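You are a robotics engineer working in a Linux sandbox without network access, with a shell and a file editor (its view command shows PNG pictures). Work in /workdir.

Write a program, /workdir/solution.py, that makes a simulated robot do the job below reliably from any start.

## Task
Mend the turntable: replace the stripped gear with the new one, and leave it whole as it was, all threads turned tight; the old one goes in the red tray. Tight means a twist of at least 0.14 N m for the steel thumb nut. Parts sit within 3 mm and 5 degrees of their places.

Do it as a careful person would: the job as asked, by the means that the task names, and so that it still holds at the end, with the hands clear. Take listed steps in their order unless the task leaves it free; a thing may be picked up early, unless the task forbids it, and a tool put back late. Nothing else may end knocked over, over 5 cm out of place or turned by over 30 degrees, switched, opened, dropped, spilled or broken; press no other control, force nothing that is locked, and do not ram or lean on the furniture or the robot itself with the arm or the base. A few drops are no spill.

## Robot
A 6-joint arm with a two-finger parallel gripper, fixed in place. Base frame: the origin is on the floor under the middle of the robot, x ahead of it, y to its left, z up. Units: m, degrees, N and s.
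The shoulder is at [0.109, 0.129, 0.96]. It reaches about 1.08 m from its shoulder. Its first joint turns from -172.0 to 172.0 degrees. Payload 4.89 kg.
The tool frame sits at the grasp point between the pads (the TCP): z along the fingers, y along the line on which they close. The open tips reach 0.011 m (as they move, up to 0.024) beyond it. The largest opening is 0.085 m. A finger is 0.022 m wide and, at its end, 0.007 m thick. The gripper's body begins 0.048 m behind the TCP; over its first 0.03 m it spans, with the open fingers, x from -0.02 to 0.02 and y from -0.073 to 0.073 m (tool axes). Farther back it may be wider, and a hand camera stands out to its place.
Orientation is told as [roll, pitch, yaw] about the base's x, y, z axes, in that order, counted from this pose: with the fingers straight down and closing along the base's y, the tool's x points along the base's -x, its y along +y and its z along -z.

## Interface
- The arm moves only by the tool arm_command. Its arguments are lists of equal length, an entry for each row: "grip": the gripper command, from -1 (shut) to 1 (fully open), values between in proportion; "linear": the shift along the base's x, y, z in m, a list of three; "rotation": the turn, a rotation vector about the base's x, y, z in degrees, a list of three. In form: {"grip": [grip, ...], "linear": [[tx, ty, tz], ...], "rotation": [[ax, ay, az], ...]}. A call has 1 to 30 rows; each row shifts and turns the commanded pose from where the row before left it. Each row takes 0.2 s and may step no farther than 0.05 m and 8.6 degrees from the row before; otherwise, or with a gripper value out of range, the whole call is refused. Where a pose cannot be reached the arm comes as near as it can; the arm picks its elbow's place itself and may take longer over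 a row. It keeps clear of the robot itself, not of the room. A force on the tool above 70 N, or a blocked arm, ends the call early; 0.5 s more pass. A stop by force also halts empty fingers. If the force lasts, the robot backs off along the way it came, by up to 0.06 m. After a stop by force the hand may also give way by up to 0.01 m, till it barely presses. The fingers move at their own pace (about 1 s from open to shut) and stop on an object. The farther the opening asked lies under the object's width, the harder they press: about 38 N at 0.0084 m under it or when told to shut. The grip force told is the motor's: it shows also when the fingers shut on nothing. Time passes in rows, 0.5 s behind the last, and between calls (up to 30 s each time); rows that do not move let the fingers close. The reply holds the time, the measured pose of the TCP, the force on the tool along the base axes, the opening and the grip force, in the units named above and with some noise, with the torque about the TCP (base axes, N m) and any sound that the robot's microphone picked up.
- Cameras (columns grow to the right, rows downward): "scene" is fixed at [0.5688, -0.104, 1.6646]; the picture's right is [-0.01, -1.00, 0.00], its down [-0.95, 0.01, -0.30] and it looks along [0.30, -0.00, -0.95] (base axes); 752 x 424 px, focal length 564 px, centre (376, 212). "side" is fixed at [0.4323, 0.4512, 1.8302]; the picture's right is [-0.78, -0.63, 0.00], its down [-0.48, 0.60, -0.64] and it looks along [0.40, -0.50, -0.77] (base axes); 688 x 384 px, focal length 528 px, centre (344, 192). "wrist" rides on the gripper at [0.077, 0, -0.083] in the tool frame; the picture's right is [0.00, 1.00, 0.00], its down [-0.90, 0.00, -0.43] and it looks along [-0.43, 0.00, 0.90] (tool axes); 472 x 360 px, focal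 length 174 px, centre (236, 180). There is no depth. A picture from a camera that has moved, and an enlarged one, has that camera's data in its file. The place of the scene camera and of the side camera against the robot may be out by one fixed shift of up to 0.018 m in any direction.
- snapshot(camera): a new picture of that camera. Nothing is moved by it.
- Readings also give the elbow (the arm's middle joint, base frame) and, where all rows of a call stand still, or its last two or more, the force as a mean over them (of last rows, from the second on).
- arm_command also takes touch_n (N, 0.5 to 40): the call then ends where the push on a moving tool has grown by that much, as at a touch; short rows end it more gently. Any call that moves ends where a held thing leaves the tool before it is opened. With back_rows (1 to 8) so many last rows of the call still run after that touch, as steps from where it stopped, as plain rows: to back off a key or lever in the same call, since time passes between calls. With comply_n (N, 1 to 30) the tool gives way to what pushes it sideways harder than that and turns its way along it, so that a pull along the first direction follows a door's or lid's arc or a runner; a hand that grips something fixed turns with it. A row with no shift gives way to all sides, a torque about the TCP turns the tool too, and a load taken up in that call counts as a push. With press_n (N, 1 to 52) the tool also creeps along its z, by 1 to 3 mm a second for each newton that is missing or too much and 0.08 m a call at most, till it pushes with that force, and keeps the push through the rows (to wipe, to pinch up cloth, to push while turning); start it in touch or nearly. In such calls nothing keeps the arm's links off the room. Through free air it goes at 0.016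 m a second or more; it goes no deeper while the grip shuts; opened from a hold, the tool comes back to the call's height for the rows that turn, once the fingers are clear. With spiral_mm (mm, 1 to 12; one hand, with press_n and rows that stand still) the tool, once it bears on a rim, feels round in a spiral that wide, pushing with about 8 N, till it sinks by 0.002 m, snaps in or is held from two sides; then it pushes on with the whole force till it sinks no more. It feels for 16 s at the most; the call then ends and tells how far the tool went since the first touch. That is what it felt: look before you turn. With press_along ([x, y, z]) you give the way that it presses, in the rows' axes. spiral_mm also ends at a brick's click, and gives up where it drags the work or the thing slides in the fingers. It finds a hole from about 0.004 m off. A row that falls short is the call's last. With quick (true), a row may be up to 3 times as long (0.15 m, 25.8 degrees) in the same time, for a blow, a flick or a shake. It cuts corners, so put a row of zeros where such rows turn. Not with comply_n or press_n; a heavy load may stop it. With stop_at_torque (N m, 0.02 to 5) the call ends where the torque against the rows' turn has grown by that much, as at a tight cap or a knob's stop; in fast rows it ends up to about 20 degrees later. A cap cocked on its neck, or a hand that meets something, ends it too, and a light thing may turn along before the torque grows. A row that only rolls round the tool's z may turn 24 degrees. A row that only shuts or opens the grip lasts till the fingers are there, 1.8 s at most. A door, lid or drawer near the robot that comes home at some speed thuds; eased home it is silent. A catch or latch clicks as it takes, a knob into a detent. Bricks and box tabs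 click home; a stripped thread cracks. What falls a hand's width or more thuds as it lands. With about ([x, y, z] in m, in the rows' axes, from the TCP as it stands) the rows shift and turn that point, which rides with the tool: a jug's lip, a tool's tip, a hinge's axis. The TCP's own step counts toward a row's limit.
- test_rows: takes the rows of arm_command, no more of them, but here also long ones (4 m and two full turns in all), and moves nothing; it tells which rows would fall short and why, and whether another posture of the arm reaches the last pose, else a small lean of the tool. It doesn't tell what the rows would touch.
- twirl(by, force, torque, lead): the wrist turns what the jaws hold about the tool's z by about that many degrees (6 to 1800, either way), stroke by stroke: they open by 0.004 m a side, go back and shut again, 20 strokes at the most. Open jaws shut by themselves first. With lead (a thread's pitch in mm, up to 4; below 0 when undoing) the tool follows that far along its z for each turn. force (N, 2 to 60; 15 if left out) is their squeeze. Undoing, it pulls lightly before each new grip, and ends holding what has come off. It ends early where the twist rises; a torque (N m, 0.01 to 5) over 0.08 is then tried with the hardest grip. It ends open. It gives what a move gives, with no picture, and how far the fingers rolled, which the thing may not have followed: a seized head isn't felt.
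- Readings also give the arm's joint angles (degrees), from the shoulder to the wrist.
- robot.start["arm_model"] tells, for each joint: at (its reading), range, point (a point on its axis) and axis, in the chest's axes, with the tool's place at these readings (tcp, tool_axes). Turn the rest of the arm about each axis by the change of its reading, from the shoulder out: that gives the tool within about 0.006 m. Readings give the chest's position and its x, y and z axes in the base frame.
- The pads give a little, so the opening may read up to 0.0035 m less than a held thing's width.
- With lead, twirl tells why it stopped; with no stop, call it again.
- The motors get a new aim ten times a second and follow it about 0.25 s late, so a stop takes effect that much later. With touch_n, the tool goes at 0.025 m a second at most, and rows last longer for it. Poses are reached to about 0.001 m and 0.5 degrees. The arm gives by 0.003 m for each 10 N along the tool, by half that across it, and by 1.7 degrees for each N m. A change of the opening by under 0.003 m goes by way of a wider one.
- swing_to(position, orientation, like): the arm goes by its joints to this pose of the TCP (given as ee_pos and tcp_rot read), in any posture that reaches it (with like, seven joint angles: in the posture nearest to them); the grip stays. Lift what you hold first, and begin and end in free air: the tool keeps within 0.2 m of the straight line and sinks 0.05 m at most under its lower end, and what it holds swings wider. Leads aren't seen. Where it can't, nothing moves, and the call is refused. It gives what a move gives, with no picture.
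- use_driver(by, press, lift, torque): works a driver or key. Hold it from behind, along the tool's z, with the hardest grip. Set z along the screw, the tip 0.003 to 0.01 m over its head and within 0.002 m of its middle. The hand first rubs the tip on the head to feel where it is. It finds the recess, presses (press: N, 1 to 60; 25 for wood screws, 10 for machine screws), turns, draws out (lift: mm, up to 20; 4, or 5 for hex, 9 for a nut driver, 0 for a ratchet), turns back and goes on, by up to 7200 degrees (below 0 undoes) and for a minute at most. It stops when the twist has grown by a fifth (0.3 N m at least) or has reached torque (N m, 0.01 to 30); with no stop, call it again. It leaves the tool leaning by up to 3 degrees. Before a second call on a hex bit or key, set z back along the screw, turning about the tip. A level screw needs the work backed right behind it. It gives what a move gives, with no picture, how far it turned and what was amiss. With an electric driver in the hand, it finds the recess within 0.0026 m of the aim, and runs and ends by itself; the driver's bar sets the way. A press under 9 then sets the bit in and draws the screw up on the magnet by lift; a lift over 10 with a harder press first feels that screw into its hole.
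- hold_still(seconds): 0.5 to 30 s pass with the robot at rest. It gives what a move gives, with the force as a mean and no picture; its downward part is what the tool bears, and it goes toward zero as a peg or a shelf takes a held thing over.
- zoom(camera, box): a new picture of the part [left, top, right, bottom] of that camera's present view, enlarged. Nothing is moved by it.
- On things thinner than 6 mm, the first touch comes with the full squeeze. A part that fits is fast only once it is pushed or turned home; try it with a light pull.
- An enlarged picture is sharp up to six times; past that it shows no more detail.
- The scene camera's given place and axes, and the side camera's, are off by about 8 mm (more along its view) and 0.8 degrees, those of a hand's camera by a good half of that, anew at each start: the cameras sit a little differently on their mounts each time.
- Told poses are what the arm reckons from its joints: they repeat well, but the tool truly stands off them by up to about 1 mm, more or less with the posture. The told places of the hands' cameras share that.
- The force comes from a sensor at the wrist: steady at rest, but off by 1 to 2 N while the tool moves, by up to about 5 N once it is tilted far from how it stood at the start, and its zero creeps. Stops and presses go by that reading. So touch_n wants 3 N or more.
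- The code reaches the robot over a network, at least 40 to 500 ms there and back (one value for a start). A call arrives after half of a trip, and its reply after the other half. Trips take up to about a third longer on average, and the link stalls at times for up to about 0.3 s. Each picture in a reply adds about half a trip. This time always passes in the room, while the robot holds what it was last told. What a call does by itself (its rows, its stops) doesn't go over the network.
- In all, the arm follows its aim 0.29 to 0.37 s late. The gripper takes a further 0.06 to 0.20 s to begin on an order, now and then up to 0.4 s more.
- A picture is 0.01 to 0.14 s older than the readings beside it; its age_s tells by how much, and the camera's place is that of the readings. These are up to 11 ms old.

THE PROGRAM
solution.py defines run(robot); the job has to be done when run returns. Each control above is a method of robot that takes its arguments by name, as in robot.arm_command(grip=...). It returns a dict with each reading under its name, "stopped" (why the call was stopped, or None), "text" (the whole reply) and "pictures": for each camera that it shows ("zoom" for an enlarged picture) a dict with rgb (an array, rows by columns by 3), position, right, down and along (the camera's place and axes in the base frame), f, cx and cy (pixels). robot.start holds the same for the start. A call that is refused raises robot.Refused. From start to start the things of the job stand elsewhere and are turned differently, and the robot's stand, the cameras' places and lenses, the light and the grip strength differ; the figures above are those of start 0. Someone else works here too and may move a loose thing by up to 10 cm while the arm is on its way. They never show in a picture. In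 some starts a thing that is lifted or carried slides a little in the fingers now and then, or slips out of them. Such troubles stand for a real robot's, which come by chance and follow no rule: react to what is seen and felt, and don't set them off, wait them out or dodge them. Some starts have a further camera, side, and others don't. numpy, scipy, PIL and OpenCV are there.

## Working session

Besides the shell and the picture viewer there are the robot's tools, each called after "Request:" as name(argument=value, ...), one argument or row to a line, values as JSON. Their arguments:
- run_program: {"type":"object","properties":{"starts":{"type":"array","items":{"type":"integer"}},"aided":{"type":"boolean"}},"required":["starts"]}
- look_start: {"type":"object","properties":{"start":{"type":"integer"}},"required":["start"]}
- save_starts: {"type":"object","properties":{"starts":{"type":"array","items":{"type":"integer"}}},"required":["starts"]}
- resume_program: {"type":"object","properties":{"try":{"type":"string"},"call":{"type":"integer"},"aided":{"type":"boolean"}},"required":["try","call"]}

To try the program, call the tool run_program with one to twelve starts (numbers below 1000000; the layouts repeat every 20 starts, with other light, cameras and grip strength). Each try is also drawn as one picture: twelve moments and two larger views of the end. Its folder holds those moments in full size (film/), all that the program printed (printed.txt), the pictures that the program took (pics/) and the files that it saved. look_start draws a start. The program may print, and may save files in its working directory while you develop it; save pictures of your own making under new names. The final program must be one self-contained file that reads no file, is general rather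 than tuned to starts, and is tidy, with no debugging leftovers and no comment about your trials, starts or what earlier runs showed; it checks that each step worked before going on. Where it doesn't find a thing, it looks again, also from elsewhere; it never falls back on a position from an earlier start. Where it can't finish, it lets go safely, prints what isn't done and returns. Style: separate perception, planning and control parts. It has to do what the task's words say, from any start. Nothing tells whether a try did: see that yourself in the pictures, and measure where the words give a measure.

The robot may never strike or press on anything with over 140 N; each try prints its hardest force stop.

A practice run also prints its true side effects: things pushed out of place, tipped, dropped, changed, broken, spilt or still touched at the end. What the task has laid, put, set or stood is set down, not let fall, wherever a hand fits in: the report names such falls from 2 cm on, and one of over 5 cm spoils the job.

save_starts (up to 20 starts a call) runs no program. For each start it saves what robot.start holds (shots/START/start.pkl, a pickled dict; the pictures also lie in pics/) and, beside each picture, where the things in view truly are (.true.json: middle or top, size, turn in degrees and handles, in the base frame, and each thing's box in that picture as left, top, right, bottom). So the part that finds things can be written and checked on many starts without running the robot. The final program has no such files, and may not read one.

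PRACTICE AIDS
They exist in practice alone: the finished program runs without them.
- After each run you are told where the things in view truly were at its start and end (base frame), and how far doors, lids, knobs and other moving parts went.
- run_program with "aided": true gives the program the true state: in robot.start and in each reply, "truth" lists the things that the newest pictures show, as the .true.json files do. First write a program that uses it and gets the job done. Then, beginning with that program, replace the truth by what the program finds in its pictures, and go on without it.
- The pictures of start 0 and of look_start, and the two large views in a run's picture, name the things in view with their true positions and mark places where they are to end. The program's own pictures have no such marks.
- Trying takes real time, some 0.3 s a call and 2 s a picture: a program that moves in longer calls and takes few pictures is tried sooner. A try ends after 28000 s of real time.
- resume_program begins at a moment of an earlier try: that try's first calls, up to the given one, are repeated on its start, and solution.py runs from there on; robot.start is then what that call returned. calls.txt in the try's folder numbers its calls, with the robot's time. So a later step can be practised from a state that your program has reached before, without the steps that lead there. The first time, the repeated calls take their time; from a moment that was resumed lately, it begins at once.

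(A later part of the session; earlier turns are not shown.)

Request:
run_program(
  starts=[113,115,120,122,123,124,125,126],
  aided=true,
)

```text
start 113: the program ran to its end; ended at 1644 s after 723 calls; force stops 0; side effects: none; picture: runs/024_start113/film.png
truly, at the start (base frame, m): new gear middle [0.868, 0.061, 0.771], turned 6.0 degrees; black step gear middle [0.74, 0.023, 0.766], turned -90.0 degrees; brass step gear middle [0.74, -0.006, 0.771], turned -90.0 degrees; aluminium bearing plate middle [0.74, 0.019, 0.786], turned -90.0 degrees; turntable motor middle [0.74, -0.03, 0.796], turned -90.0 degrees; blue index disc middle [0.74, 0.057, 0.8], turned -90.0 degrees; turntable deck middle [0.74, 0.057, 0.811], turned -90.0 degrees; steel thumb nut middle [0.74, -0.073, 0.795], turned -90.0 degrees; stripped gear middle [0.74, 0.057, 0.783], turned -90.0 degrees; red tray top [0.695, -0.205, 0.744], turned -90.0 degrees; turntable base middle [0.74, 0.02, 0.77], turned -90.0 degrees; red tray middle [0.695, -0.205, 0.755], turned -90.0 degrees
truly, at the end (base frame, m): new gear middle [0.74, 0.057, 0.783], turned 101.0 degrees; black step gear middle [0.74, 0.023, 0.766], turned -90.0 degrees; brass step gear middle [0.739, -0.006, 0.771], turned -90.0 degrees; aluminium bearing plate middle [0.74, 0.02, 0.786], turned -90.0 degrees; turntable motor middle [0.74, -0.03, 0.796], turned -90.0 degrees; blue index disc middle [0.74, 0.057, 0.8], turned -90.0 degrees; turntable deck middle [0.74, 0.057, 0.811], turned -90.0 degrees; steel thumb nut middle [0.739, -0.073, 0.795], turned 76.0 degrees; stripped gear middle [0.695, -0.206, 0.775], turned 172.0 degrees; red tray top [0.695, -0.205, 0.744], turned -90.0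 degrees; turntable base middle [0.739, 0.02, 0.77], turned -90.0 degrees; red tray middle [0.695, -0.205, 0.755], turned -90.0 degrees
taking off the bearing plate: the bearing plate slipped out of the fingers; trying again
taking off the black gear: the black gear slipped out of the fingers; trying again
taking off the stripped gear: the stripped gear slipped out of the fingers; trying again
fitting the new gear: the new gear slipped out of the fingers; trying again
fitting the bearing plate: the bearing plate slipped out of the fingers; trying again
fitting the thumb nut at the deck: the thumb nut at the deck slipped out of the fingers; trying again
fitting the thumb nut at the deck: the thumb nut at the deck is not where it was; trying again
The turntable is mended, and the stripped gear is in the red tray.

start 115: the program ran to its end; ended at 2093 s after 934 calls; force stops 0; side effects: none; picture: runs/024_start115/film.png
truly, at the start (base frame, m): new gear middle [0.871, -0.331, 0.771], turned 90.0 degrees; black step gear middle [0.74, -0.077, 0.766], turned -90.0 degrees; brass step gear middle [0.74, -0.106, 0.771], turned -90.0 degrees; aluminium bearing plate middle [0.74, -0.081, 0.786], turned -90.0 degrees; turntable motor middle [0.74, -0.13, 0.796], turned -90.0 degrees; blue index disc middle [0.74, -0.043, 0.8], turned -90.0 degrees; turntable deck middle [0.74, -0.043, 0.811], turned -90.0 degrees; steel thumb nut middle [0.74, -0.173, 0.795], turned -90.0 degrees; stripped gear middle [0.74, -0.043, 0.783], turned -90.0 degrees; red tray top [0.695, -0.305, 0.744], turned -90.0 degrees; turntable base middle [0.74, -0.08, 0.77], turned -90.0 degrees; red tray middle [0.695, -0.305, 0.755], turned -90.0 degrees; wooden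 motor rest middle [0.865, -0.16, 0.75], turned -90.0 degrees
truly, at the end (base frame, m): new gear middle [0.74, -0.043, 0.783], turned -16.0 degrees; black step gear middle [0.74, -0.077, 0.766], turned -91.0 degrees; brass step gear middle [0.74, -0.106, 0.771], turned -90.0 degrees; aluminium bearing plate middle [0.74, -0.08, 0.786], turned -90.0 degrees; turntable motor middle [0.74, -0.129, 0.796], turned -90.0 degrees; blue index disc middle [0.74, -0.043, 0.8], turned -90.0 degrees; turntable deck middle [0.74, -0.043, 0.811], turned -91.0 degrees; steel thumb nut middle [0.739, -0.173, 0.795], turned 81.0 degrees; stripped gear middle [0.695, -0.306, 0.775], turned 174.0 degrees; red tray top [0.695, -0.305, 0.744], turned -90.0 degrees; turntable base middle [0.74, -0.08, 0.77], turned -90.0 degrees; red tray middle [0.695, -0.305, 0.755], turned -90.0 degrees
taking off the motor: the motor slipped out of the fingers; trying again
taking off the bearing plate: the bearing plate slipped out of the fingers; trying again
taking off the black gear: the black gear slipped out of the fingers; trying again
taking off the stripped gear: the stripped gear slipped out of the fingers; trying again
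taking off the stripped gear: the stripped gear slipped out of the fingers; trying again
fitting the new gear: the new gear slipped out of the fingers; trying again
fitting the bearing plate: the bearing plate slipped out of the fingers; trying again
fitting the bearing plate: the bearing plate slipped out of the fingers; trying again
fitting the bearing plate: the bearing plate slipped out of the fingers; trying again
fitting the thumb nut at the motor: the thumb nut at the motor slipped out of the fingers; trying again
fitting the thumb nut at the motor: the thumb nut at the motor slipped out of the fingers; trying again
fitting the motor: the motor slipped out of the fingers; trying again
The turntable is mended, and the stripped gear is in the red tray.

start 120: the program ran to its end; ended at 2280 s after 923 calls; force stops 0; side effects: none; picture: runs/024_start120/film.png
truly, at the start (base frame, m): new gear middle [0.962, -0.294, 0.771], turned 49.0 degrees; black step gear middle [0.84, -0.077, 0.766], turned -90.0 degrees; brass step gear middle [0.84, -0.106, 0.771], turned -90.0 degrees; aluminium bearing plate middle [0.84, -0.081, 0.786], turned -90.0 degrees; turntable motor middle [0.84, -0.13, 0.796], turned -90.0 degrees; blue index disc middle [0.84, -0.043, 0.8], turned -90.0 degrees; turntable deck middle [0.84, -0.043, 0.811], turned -90.0 degrees; steel thumb nut middle [0.84, -0.173, 0.795], turned -90.0 degrees; stripped gear middle [0.84, -0.043, 0.783], turned -90.0 degrees; red tray top [0.819, -0.284, 0.744], turned 171.0 degrees
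truly, at the end (base frame, m): new gear middle [0.84, -0.042, 0.783], turned 138.0 degrees; black step gear middle [0.84, -0.076, 0.766], turned -152.0 degrees; brass step gear middle [0.84, -0.105, 0.771], turned -96.0 degrees; aluminium bearing plate middle [0.84, -0.08, 0.786], turned -90.0 degrees; turntable motor middle [0.84, -0.129, 0.796], turned -90.0 degrees; blue index disc middle [0.84, -0.042, 0.8], turned -93.0 degrees; turntable deck middle [0.84, -0.042, 0.811], turned -90.0 degrees; steel thumb nut middle [0.84, -0.172, 0.795], turned 84.0 degrees; stripped gear middle [0.819, -0.283, 0.775], turned -104.0 degrees; red tray top [0.819, -0.284, 0.744], turned 171.0 degrees
taking off the motor: the motor slipped out of the fingers; trying again
taking off the thumb nut at the deck: the thumb nut at the deck slipped out of the fingers; trying again
taking off the thumb nut at the motor: the thumb nut at the motor slipped out of the fingers; trying again
taking off the bearing plate: the bearing plate slipped out of the fingers; trying again
taking off the brass gear: the brass gear slipped out of the fingers; trying again
taking off the stripped gear: the stripped gear slipped out of the fingers; trying again
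fitting the black gear: the black gear slipped out of the fingers; trying again
fitting the brass gear: the brass gear slipped out of the fingers; trying again
fitting the bearing plate: the bearing plate slipped out of the fingers; trying again
fitting the thumb nut at the motor: the thumb nut at the motor slipped out of the fingers; trying again
The turntable is mended, and the stripped gear is in the red tray.

start 122: the program ran to its end; ended at 2105 s after 868 calls; force stops 0; side effects: none; picture: runs/024_start122/film.png
truly, at the start (base frame, m): new gear middle [0.912, -0.289, 0.771], turned 52.0 degrees; black step gear middle [0.84, -0.027, 0.766], turned -90.0 degrees; brass step gear middle [0.84, -0.056, 0.771], turned -90.0 degrees; aluminium bearing plate middle [0.84, -0.031, 0.786], turned -90.0 degrees; turntable motor middle [0.84, -0.08, 0.796], turned -90.0 degrees; blue index disc middle [0.84, 0.007, 0.8], turned -90.0 degrees; turntable deck middle [0.84, 0.007, 0.811], turned -90.0 degrees; steel thumb nut middle [0.84, -0.123, 0.795], turned -90.0 degrees; stripped gear middle [0.84, 0.007, 0.783], turned -90.0 degrees; red tray top [0.795, -0.255, 0.744], turned -90.0 degrees; red tray middle [0.795, -0.255, 0.755], turned -90.0 degrees; turntable base middle [0.84, -0.03, 0.77], turned -90.0 degrees; brown railcar middle [0.755, -0.402, 0.756], turned -89.0 degrees
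truly, at the end (base frame, m): new gear middle [0.841, 0.008, 0.783], turned 146.0 degrees; black step gear middle [0.841, -0.026, 0.766], turned -90.0 degrees; brass step gear middle [0.841, -0.055, 0.771], turned -90.0 degrees; aluminium bearing plate middle [0.842, -0.029, 0.786], turned -90.0 degrees; turntable motor middle [0.841, -0.079, 0.796], turned -90.0 degrees; blue index disc middle [0.841, 0.007, 0.8], turned -91.0 degrees; turntable deck middle [0.842, 0.007, 0.811], turned -90.0 degrees; steel thumb nut middle [0.84, -0.122, 0.795], turned 83.0 degrees; stripped gear middle [0.796, -0.255, 0.775], turned 179.0 degrees; red tray top [0.795, -0.255, 0.744], turned -90.0 degrees; red tray middle [0.795, -0.255, 0.755], turned -90.0 degrees; turntable base middle [0.841, -0.029, 0.77], turned -90.0 degrees; brown railcar middle [0.755, -0.402, 0.756], turned -89.0 degrees
taking off the deck: the deck slipped out of the fingers; trying again
taking off the deck: it lies where the hand cannot take it; trying again
taking off the motor: the motor slipped out of the fingers; trying again
taking off the motor: the motor slipped out of the fingers; trying again
taking off the motor: the arm did not get through (stopped in row 1: the held thing left the tool; the commanded pose is now the measured one); trying again
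taking off the bearing plate: the bearing plate slipped out of the fingers; trying again
taking off the brass gear: the brass gear slipped out of the fingers; trying again
fitting the new gear: the new gear is not where it was; trying again
fitting the brass gear: the brass gear slipped out of the fingers; trying again
fitting the deck: the deck slipped out of the fingers; trying again
fitting the deck: it has slid in the fingers; trying again
The turntable is mended, and the stripped gear is in the red tray.

start 123: the program ran to its end; ended at 1693 s after 784 calls; force stops 0; side effects: none; picture: runs/024_start123/film.png
truly, at the start (base frame, m): new gear middle [0.849, -0.202, 0.771], turned -58.0 degrees; black step gear middle [0.74, -0.027, 0.766], turned -90.0 degrees; brass step gear middle [0.74, -0.056, 0.771], turned -90.0 degrees; aluminium bearing plate middle [0.74, -0.031, 0.786], turned -90.0 degrees; turntable motor middle [0.74, -0.08, 0.796], turned -90.0 degrees; blue index disc middle [0.74, 0.007, 0.8], turned -90.0 degrees; turntable deck middle [0.74, 0.007, 0.811], turned -90.0 degrees; steel thumb nut middle [0.74, 0.062, 0.795], turned -90.0 degrees; steel thumb nut middle [0.74, -0.123, 0.795], turned -90.0 degrees; stripped gear middle [0.74, 0.007, 0.783], turned -90.0 degrees; red tray top [0.695, -0.255, 0.744], turned -90.0 degrees; purple tank wagon middle [0.603, -0.46, 0.756], turned -93.0 degrees; white goods wagon middle [0.603, -0.517, 0.756], turned -88.0 degrees; brown railcar middle [0.655, -0.402, 0.756], turned -89.0 degrees; blue coal wagon middle [0.603, -0.574, 0.751], turned -90.0 degrees; green coal wagon middle [0.697, -0.46, 0.751], turned -87.0 degrees
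truly, at the end (base frame, m): new gear middle [0.741, 0.006, 0.783], turned 32.0 degrees; black step gear middle [0.74, -0.027, 0.766], turned -90.0 degrees; brass step gear middle [0.74, -0.057, 0.771], turned -107.0 degrees; aluminium bearing plate middle [0.741, -0.032, 0.786], turned -90.0 degrees; turntable motor middle [0.741, -0.081, 0.796], turned -90.0 degrees; blue index disc middle [0.741, 0.006, 0.8], turned -87.0 degrees; turntable deck middle [0.741, 0.006, 0.811], turned -90.0 degrees; steel thumb nut middle [0.741, 0.061, 0.795], turned 85.0 degrees; steel thumb nut middle [0.74, -0.124, 0.795], turned 127.0 degrees; stripped gear middle [0.696, -0.255, 0.775], turned 179.0 degrees; red tray top [0.695, -0.255, 0.744], turned -90.0 degrees; purple tank wagon middle [0.603, -0.46, 0.756], turned -93.0 degrees; white goods wagon middle [0.603, -0.517, 0.756], turned -88.0 degrees; brown railcar middle [0.655, -0.402, 0.756], turned -89.0 degrees; blue coal wagon middle [0.603, -0.574, 0.751], turned -90.0 degrees; green coal wagon middle [0.697, -0.46, 0.751], turned -87.0 degrees
taking off the index disc: the index disc slipped out of the fingers; trying again
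taking off the motor: the motor slipped out of the fingers; trying again
taking off the brass gear: the brass gear slipped out of the fingers; trying again
fitting the bearing plate: the bearing plate slipped out of the fingers; trying again
fitting the thumb nut at the deck: the thumb nut at the deck slipped out of the fingers; trying again
fitting the thumb nut at the motor: the thumb nut at the motor slipped out of the fingers; trying again
fitting the deck: it has slid in the fingers; trying again
The turntable is mended, and the stripped gear is in the red tray.

start 124: the program ran to its end; ended at 1792 s after 834 calls; force stops 0; side effects: none; picture: runs/024_start124/film.png
truly, at the start (base frame, m): new gear middle [0.839, -0.239, 0.771], turned 166.0 degrees; black step gear middle [0.74, -0.077, 0.766], turned -90.0 degrees; brass step gear middle [0.74, -0.106, 0.771], turned -90.0 degrees; aluminium bearing plate middle [0.74, -0.081, 0.786], turned -90.0 degrees; turntable motor middle [0.74, -0.13, 0.796], turned -90.0 degrees; blue index disc middle [0.74, -0.043, 0.8], turned -90.0 degrees; turntable deck middle [0.74, -0.043, 0.811], turned -90.0 degrees; steel thumb nut middle [0.74, -0.173, 0.795], turned -90.0 degrees; stripped gear middle [0.74, -0.043, 0.783], turned -90.0 degrees; red tray top [0.695, -0.305, 0.744], turned -90.0 degrees; turntable base middle [0.74, -0.08, 0.77], turned -90.0 degrees; red tray middle [0.695, -0.305, 0.755], turned -90.0 degrees
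truly, at the end (base frame, m): new gear middle [0.74, -0.043, 0.783], turned -104.0 degrees; black step gear middle [0.74, -0.077, 0.766], turned -90.0 degrees; brass step gear middle [0.739, -0.106, 0.771], turned -147.0 degrees; aluminium bearing plate middle [0.74, -0.08, 0.786], turned -90.0 degrees; turntable motor middle [0.74, -0.13, 0.796], turned -90.0 degrees; blue index disc middle [0.74, -0.043, 0.8], turned -88.0 degrees; turntable deck middle [0.74, -0.043, 0.811], turned -90.0 degrees; steel thumb nut middle [0.74, -0.173, 0.795], turned 84.0 degrees; stripped gear middle [0.695, -0.307, 0.775], turned -90.0 degrees; red tray top [0.695, -0.305, 0.744], turned -90.0 degrees; turntable base middle [0.74, -0.08, 0.77], turned -90.0 degrees; red tray middle [0.695, -0.305, 0.755], turned -90.0 degrees
taking off the deck: the deck slipped out of the fingers; trying again
taking off the motor: the motor slipped out of the fingers; trying again
taking off the bearing plate: the bearing plate slipped out of the fingers; trying again
fitting the black gear: the black gear slipped out of the fingers; trying again
fitting the brass gear: the brass gear slipped out of the fingers; trying again
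fitting the motor: the motor slipped out of the fingers; trying again
fitting the deck: the deck slipped out of the fingers; trying again
The turntable is mended, and the stripped gear is in the red tray.

start 125: the program ran to its end; ended at 2044 s after 837 calls; force stops 0; side effects: none; picture: runs/024_start125/film.png
truly, at the start (base frame, m): new gear middle [0.914, -0.247, 0.771], turned -18.0 degrees; black step gear middle [0.84, 0.023, 0.766], turned -90.0 degrees; brass step gear middle [0.84, -0.006, 0.771], turned -90.0 degrees; aluminium bearing plate middle [0.84, 0.019, 0.786], turned -90.0 degrees; turntable motor middle [0.84, -0.03, 0.796], turned -90.0 degrees; blue index disc middle [0.84, 0.057, 0.8], turned -90.0 degrees; turntable deck middle [0.84, 0.057, 0.811], turned -90.0 degrees; steel thumb nut middle [0.84, 0.112, 0.795], turned -90.0 degrees; steel thumb nut middle [0.84, -0.073, 0.795], turned -90.0 degrees; stripped gear middle [0.84, 0.057, 0.783], turned -90.0 degrees; red tray top [0.795, -0.205, 0.744], turned -90.0 degrees
truly, at the end (base frame, m): new gear middle [0.84, 0.057, 0.783], turned 73.0 degrees; black step gear middle [0.841, 0.023, 0.766], turned -98.0 degrees; brass step gear middle [0.841, -0.006, 0.771], turned -91.0 degrees; aluminium bearing plate middle [0.841, 0.02, 0.786], turned -90.0 degrees; turntable motor middle [0.841, -0.03, 0.796], turned 90.0 degrees; blue index disc middle [0.841, 0.057, 0.8], turned 88.0 degrees; turntable deck middle [0.841, 0.057, 0.811], turned -90.0 degrees; steel thumb nut middle [0.84, 0.112, 0.795], turned -168.0 degrees; steel thumb nut middle [0.84, -0.073, 0.795], turned 71.0 degrees; stripped gear middle [0.795, -0.206, 0.775], turned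 -90.0 degrees; red tray top [0.795, -0.205, 0.744], turned -90.0 degrees
taking off the index disc: the index disc slipped out of the fingers; trying again
taking off the motor: the motor slipped out of the fingers; trying again
taking off the motor: it lies where the hand cannot take it; trying again
taking off the motor: the finger tips do not feel it; trying again
taking off the thumb nut at the deck: the thumb nut at the deck slipped out of the fingers; trying again
taking off the thumb nut at the motor: the thumb nut at the motor slipped out of the fingers; trying again
taking off the bearing plate: the bearing plate slipped out of the fingers; trying again
fitting the black gear: the black gear slipped out of the fingers; trying again
fitting the bearing plate: the bearing plate slipped out of the fingers; trying again
The turntable is mended, and the stripped gear is in the red tray.

start 126: the program ran to its end; ended at 2178 s after 855 calls; force stops 0; side effects: none; picture: runs/024_start126/film.png
truly, at the start (base frame, m): new gear middle [0.88, -0.333, 0.771], turned -141.0 degrees; black step gear middle [0.79, -0.077, 0.766], turned -90.0 degrees; brass step gear middle [0.79, -0.106, 0.771], turned -90.0 degrees; aluminium bearing plate middle [0.79, -0.081, 0.786], turned -90.0 degrees; turntable motor middle [0.79, -0.13, 0.796], turned -90.0 degrees; blue index disc middle [0.79, -0.043, 0.8], turned -90.0 degrees; turntable deck middle [0.79, -0.043, 0.811], turned -90.0 degrees; steel thumb nut middle [0.79, -0.173, 0.795], turned -90.0 degrees; stripped gear middle [0.79, -0.043, 0.783], turned -90.0 degrees; red tray top [0.745, -0.305, 0.744], turned -90.0 degrees; buffer stop tile middle [0.755, 0.377, 0.751], turned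 2.0 degrees; mirrored points tile middle [0.68, 0.502, 0.751], turned -93.0 degrees; curve tile middle [0.838, 0.294, 0.751], turned -94.0 degrees
truly, at the end (base frame, m): new gear middle [0.791, -0.042, 0.783], turned -51.0 degrees; black step gear middle [0.79, -0.076, 0.766], turned -90.0 degrees; brass step gear middle [0.79, -0.105, 0.771], turned -91.0 degrees; aluminium bearing plate middle [0.791, -0.08, 0.786], turned -90.0 degrees; turntable motor middle [0.79, -0.129, 0.796], turned -180.0 degrees; blue index disc middle [0.791, -0.042, 0.8], turned 148.0 degrees; turntable deck middle [0.791, -0.042, 0.811], turned -91.0 degrees; steel thumb nut middle [0.79, -0.172, 0.795], turned 83.0 degrees; stripped gear middle [0.745, -0.305, 0.775], turned -90.0 degrees; red tray top [0.745, -0.305, 0.744], turned -90.0 degrees; buffer stop tile middle [0.755, 0.377, 0.751], turned 2.0 degrees; mirrored points tile middle [0.68, 0.502, 0.751], turned -93.0 degrees; curve tile middle [0.838, 0.294, 0.751], turned -94.0 degrees
taking off the deck: the deck slipped out of the fingers; trying again
taking off the index disc: the index disc slipped out of the fingers; trying again
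taking off the motor: the motor slipped out of the fingers; trying again
taking off the motor: the motor is not where it was; trying again
taking off the thumb nut at the deck: the thumb nut at the deck slipped out of the fingers; trying again
taking off the bearing plate: the bearing plate slipped out of the fingers; trying again
taking off the brass gear: the brass gear slipped out of the fingers; trying again
fitting the thumb nut at the deck: the thumb nut at the deck slipped out of the fingers; trying again
The turntable is mended, and the stripped gear is in the red tray.
```

```bash
cd /workdir; cat dev/ll.sh; grep -n "did not get through" runs/024_start122/log.txt | head; L=$(grep -n "did not get through" runs/024_start122/log.txt | head -1 | cut -d: -f1); sed -n "$((L-22)),$((L+12))p" runs/024_start122/log.txt | cut -c1-260
```

```text
#!/bin/bash
# dev/ll.sh run from-pattern lines [calls]
awk -v p="$2" 'index($0,p){f=1} f{print}' /workdir/runs/$1/log.txt | { [ -n "$4" ] && cat || grep -v '^      #'; } | sed -e 's/  */ /g' -e "s/the commanded pose is now the measured one//" -e "s/the force on the tool changed by as much as was asked/touch/" | cut -c1-${W:-190} | head -$3
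178:  SETBACK the arm did not get through (stopped in row 1: the held thing left the tool; the commanded pose is now the measured one) 429.4 # 156
      # 138 386.2 7 d[  0.    0.  -34.7] r[0. 0. 0.] [0.8906, 0.1331, 0.8019] [-0.1, 55.0, -89.9] F [-0.7, 0.4, -0.2] w 0.0241 {'touch_n': 5} 
      # 139 388.9 15 d[ -0.1   0.2 -22.1] r[0. 0. 0.] [0.8903, 0.1333, 0.792] [-0.1, 55.0, -89.9] F [-0.9, 0.9, 1.2] w 0.0241 {'touch_n': 4} ["stopped in row 10: the force on the tool changed by as much as was asked; the commanded pose now lies on the row's li
  set_down 0.4
      # 140 390.3 1 d[0. 0. 0.] r[0. 0. 0.] [0.8903, 0.1333, 0.792] [-0.1, 55.0, -89.9] F [-1.0, 0.6, 0.7] w 0.0375  ['mean force: [-0.94, 0.82, 0.63]']
      # 141 391.6 2 d[ 0.   0.1 73.4] r[0. 0. 0.] [0.891, 0.1335, 0.8656] [0.0, 54.9, -89.9] F [-0.9, 0.5, -0.1] w 0.0375  
      # 142 395.4 9 d[-0.2 15.8 20. ] r[-55.   -0.1   0. ] [0.8901, 0.1491, 0.8856] [0.1, -0.2, -89.9] F [0.0, 0.1, 0.3] w 0.0076  
      # 144 399.3 13 d[ 0.1  0.2 -0.1] r[ 0.   0.1 90. ] [0.8903, 0.1497, 0.8852] [-0.2, 0.0, 0.0] F [-0.4, 0.7, 0.6] w 0.0076  
      # 146 404.8 21 d[0. 0. 0.] r[  0.    0.1 150. ] [0.8903, 0.1495, 0.8853] [0.0, 0.1, 150.0] F [-0.2, 0.5, 0.5] w 0.0076  
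  search[47] motor 4s 
      [890.4 148.7 741.3] tilt 0 yaw 90 share 0.82 n 98 | true-est [-0.4  0.2 -1.3] yaw 0.5 tilt 0/0
  enter motor [890.4 148.7 741.3] tilt 0 yaw -0 
  pick motor [889.8 149.7 795.1] yaw -60 lean 5 -> [ 965.1 -109.3  797.1] yaw -59 lean 5 
      # 148 417.0 29 d[ -0.6   0.1 -20. ] r[   0.1  -10.4 -209.8] [0.8898, 0.1498, 0.8654] [-0.3, -5.1, -60.0] F [0.2, 0.3, 1.0] w 0.0384  
  look[48] motor share 0.81 n 109 shift [-0.1  0.2 -0. ] spin 1.1 | true-est [-0.3  0.1 -0.4] yaw -0.6 tilt 0/0
      # 150 418.4 1 d[-0.1  0.2  0. ] r[ 0.1 -0.1  1.1] [0.8899, 0.1497, 0.8655] [0.0, -4.7, -59.0] F [0.0, 0.3, 0.6] w 0.0384  
      # 151 422.3 15 d[  0.    0.  -70.3] r[0. 0. 0.] [0.8899, 0.1495, 0.7946] [0.0, -4.7, -59.0] F [0.3, 0.3, 0.6] w 0.0384 {'touch_n': 6} 
  look[49] motor share 0.84 n 112 shift [ 0.2 -0.3 -0. ] spin -0.2 | true-est [-0.5  0.4 -0.4] yaw -0.4 tilt 0/0
      # 153 423.7 1 d[ 0.2 -0.2  0.1] r[-0.1  0.  -0.2] [0.8898, 0.1495, 0.7947] [0.0, -4.7, -59.0] F [0.2, 0.2, 0.5] w 0.0384  
      # 154 425.4 1 d[0. 0. 0.] r[0. 0. 0.] [0.8898, 0.1496, 0.7947] [-0.3, -5.1, -59.0] F [0.0, 0.4, 0.2] w 0.0235  ['mean force: [0.06, 0.2, 0.35]']
      # 155 428.3 10 d[ 0.   0.  45.6] r[0. 0. 0.] [0.8897, 0.1498, 0.8404] [-0.3, -5.1, -59.0] F [0.0, 0.7, -0.3] w 0.0 {'touch_n': 7} 
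  SETBACK the motor slipped out of the fingers 428.3 # 155
      # 156 429.4 1 d[ 0.   0.  35.1] r[0. 0. 0.] [0.8897, 0.1498, 0.8403] [-0.4, -5.0, -59.0] F [-0.1, 1.0, 0.1] w 0.0  ['stopped in row 1: the held thing left the tool; the commanded pose is now the measured one']
  SETBACK the arm did not get through (stopped in row 1: the held thing left the tool; the commanded pose is now the measured one) 429.4 # 156
      # 157 430.8 1 d[ 0.   0.  35.4] r[0. 0. 0.] [0.8896, 0.15, 0.8755] [-0.3, -5.1, -59.0] F [0.1, 0.7, 0.2] w 0.0  
      # 158 433.5 7 d[ 0.5 -1.1  9.8] r[  5.1   1.1 -30.9] [0.8903, 0.149, 0.8854] [0.2, 0.0, -89.9] F [-0.3, 0.4, 0.6] w 0.0081  
      # 160 437.4 13 d[-0.1 -0.1  0. ] r[-0.1  0.  90. ] [0.89, 0.1482, 0.8857] [0.2, -0.1, 0.0] F [-0.5, 0.3, 0.4] w 0.0081  
      # 162 442.9 21 d[0. 0. 0.] r[ -0.1   0.  150. ] [0.89, 0.1482, 0.8856] [0.0, 0.0, 150.3] F [-0.8, 0.4, 0.2] w 0.0081  
  search[52] motor 3s 
      [888.  149.1 740.8] tilt 0 yaw 88 share 0.83 n 97 | true-est [-1.  -0.2 -0.8] yaw 0.1 tilt 0/0
  enter motor [888.  149.1 740.8] tilt 0 yaw -2 
  pick motor [887.4 150.2 795.1] yaw -60 lean 5 -> [ 965.  -109.3  797.1] yaw -58 lean 5 
      # 164 454.3 29 d[ -2.7   1.4 -20. ] r[   0.4  -10.5 -209.7] [0.8873, 0.1497, 0.8654] [0.2, -5.0, -59.9] F [-0.6, 0.7, 0.8] w 0.0381  
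  look[53] motor share 0.84 n 108 shift [-0.1 -0.2 -0. ] spin 0.2 | true-est [-0.9  0.1 -0.4] yaw -0.1 tilt 0/0
      # 166 455.7 1 d[-0.1 -0.1  0. ] r[0.  0.  0.2] [0.8874, 0.1497, 0.8655] [0.2, -5.0, -59.9] F [-0.5, 0.7, 0.3] w 0.0381  
      # 167 459.6 15 d[  0.    0.  -70.3] r[0. 0. 0.] [0.8878, 0.1499, 0.796] [0.2, -5.0, -59.9] F [-0.5, 0.2, 0.6] w 0.0381 {'touch_n': 6} 
```

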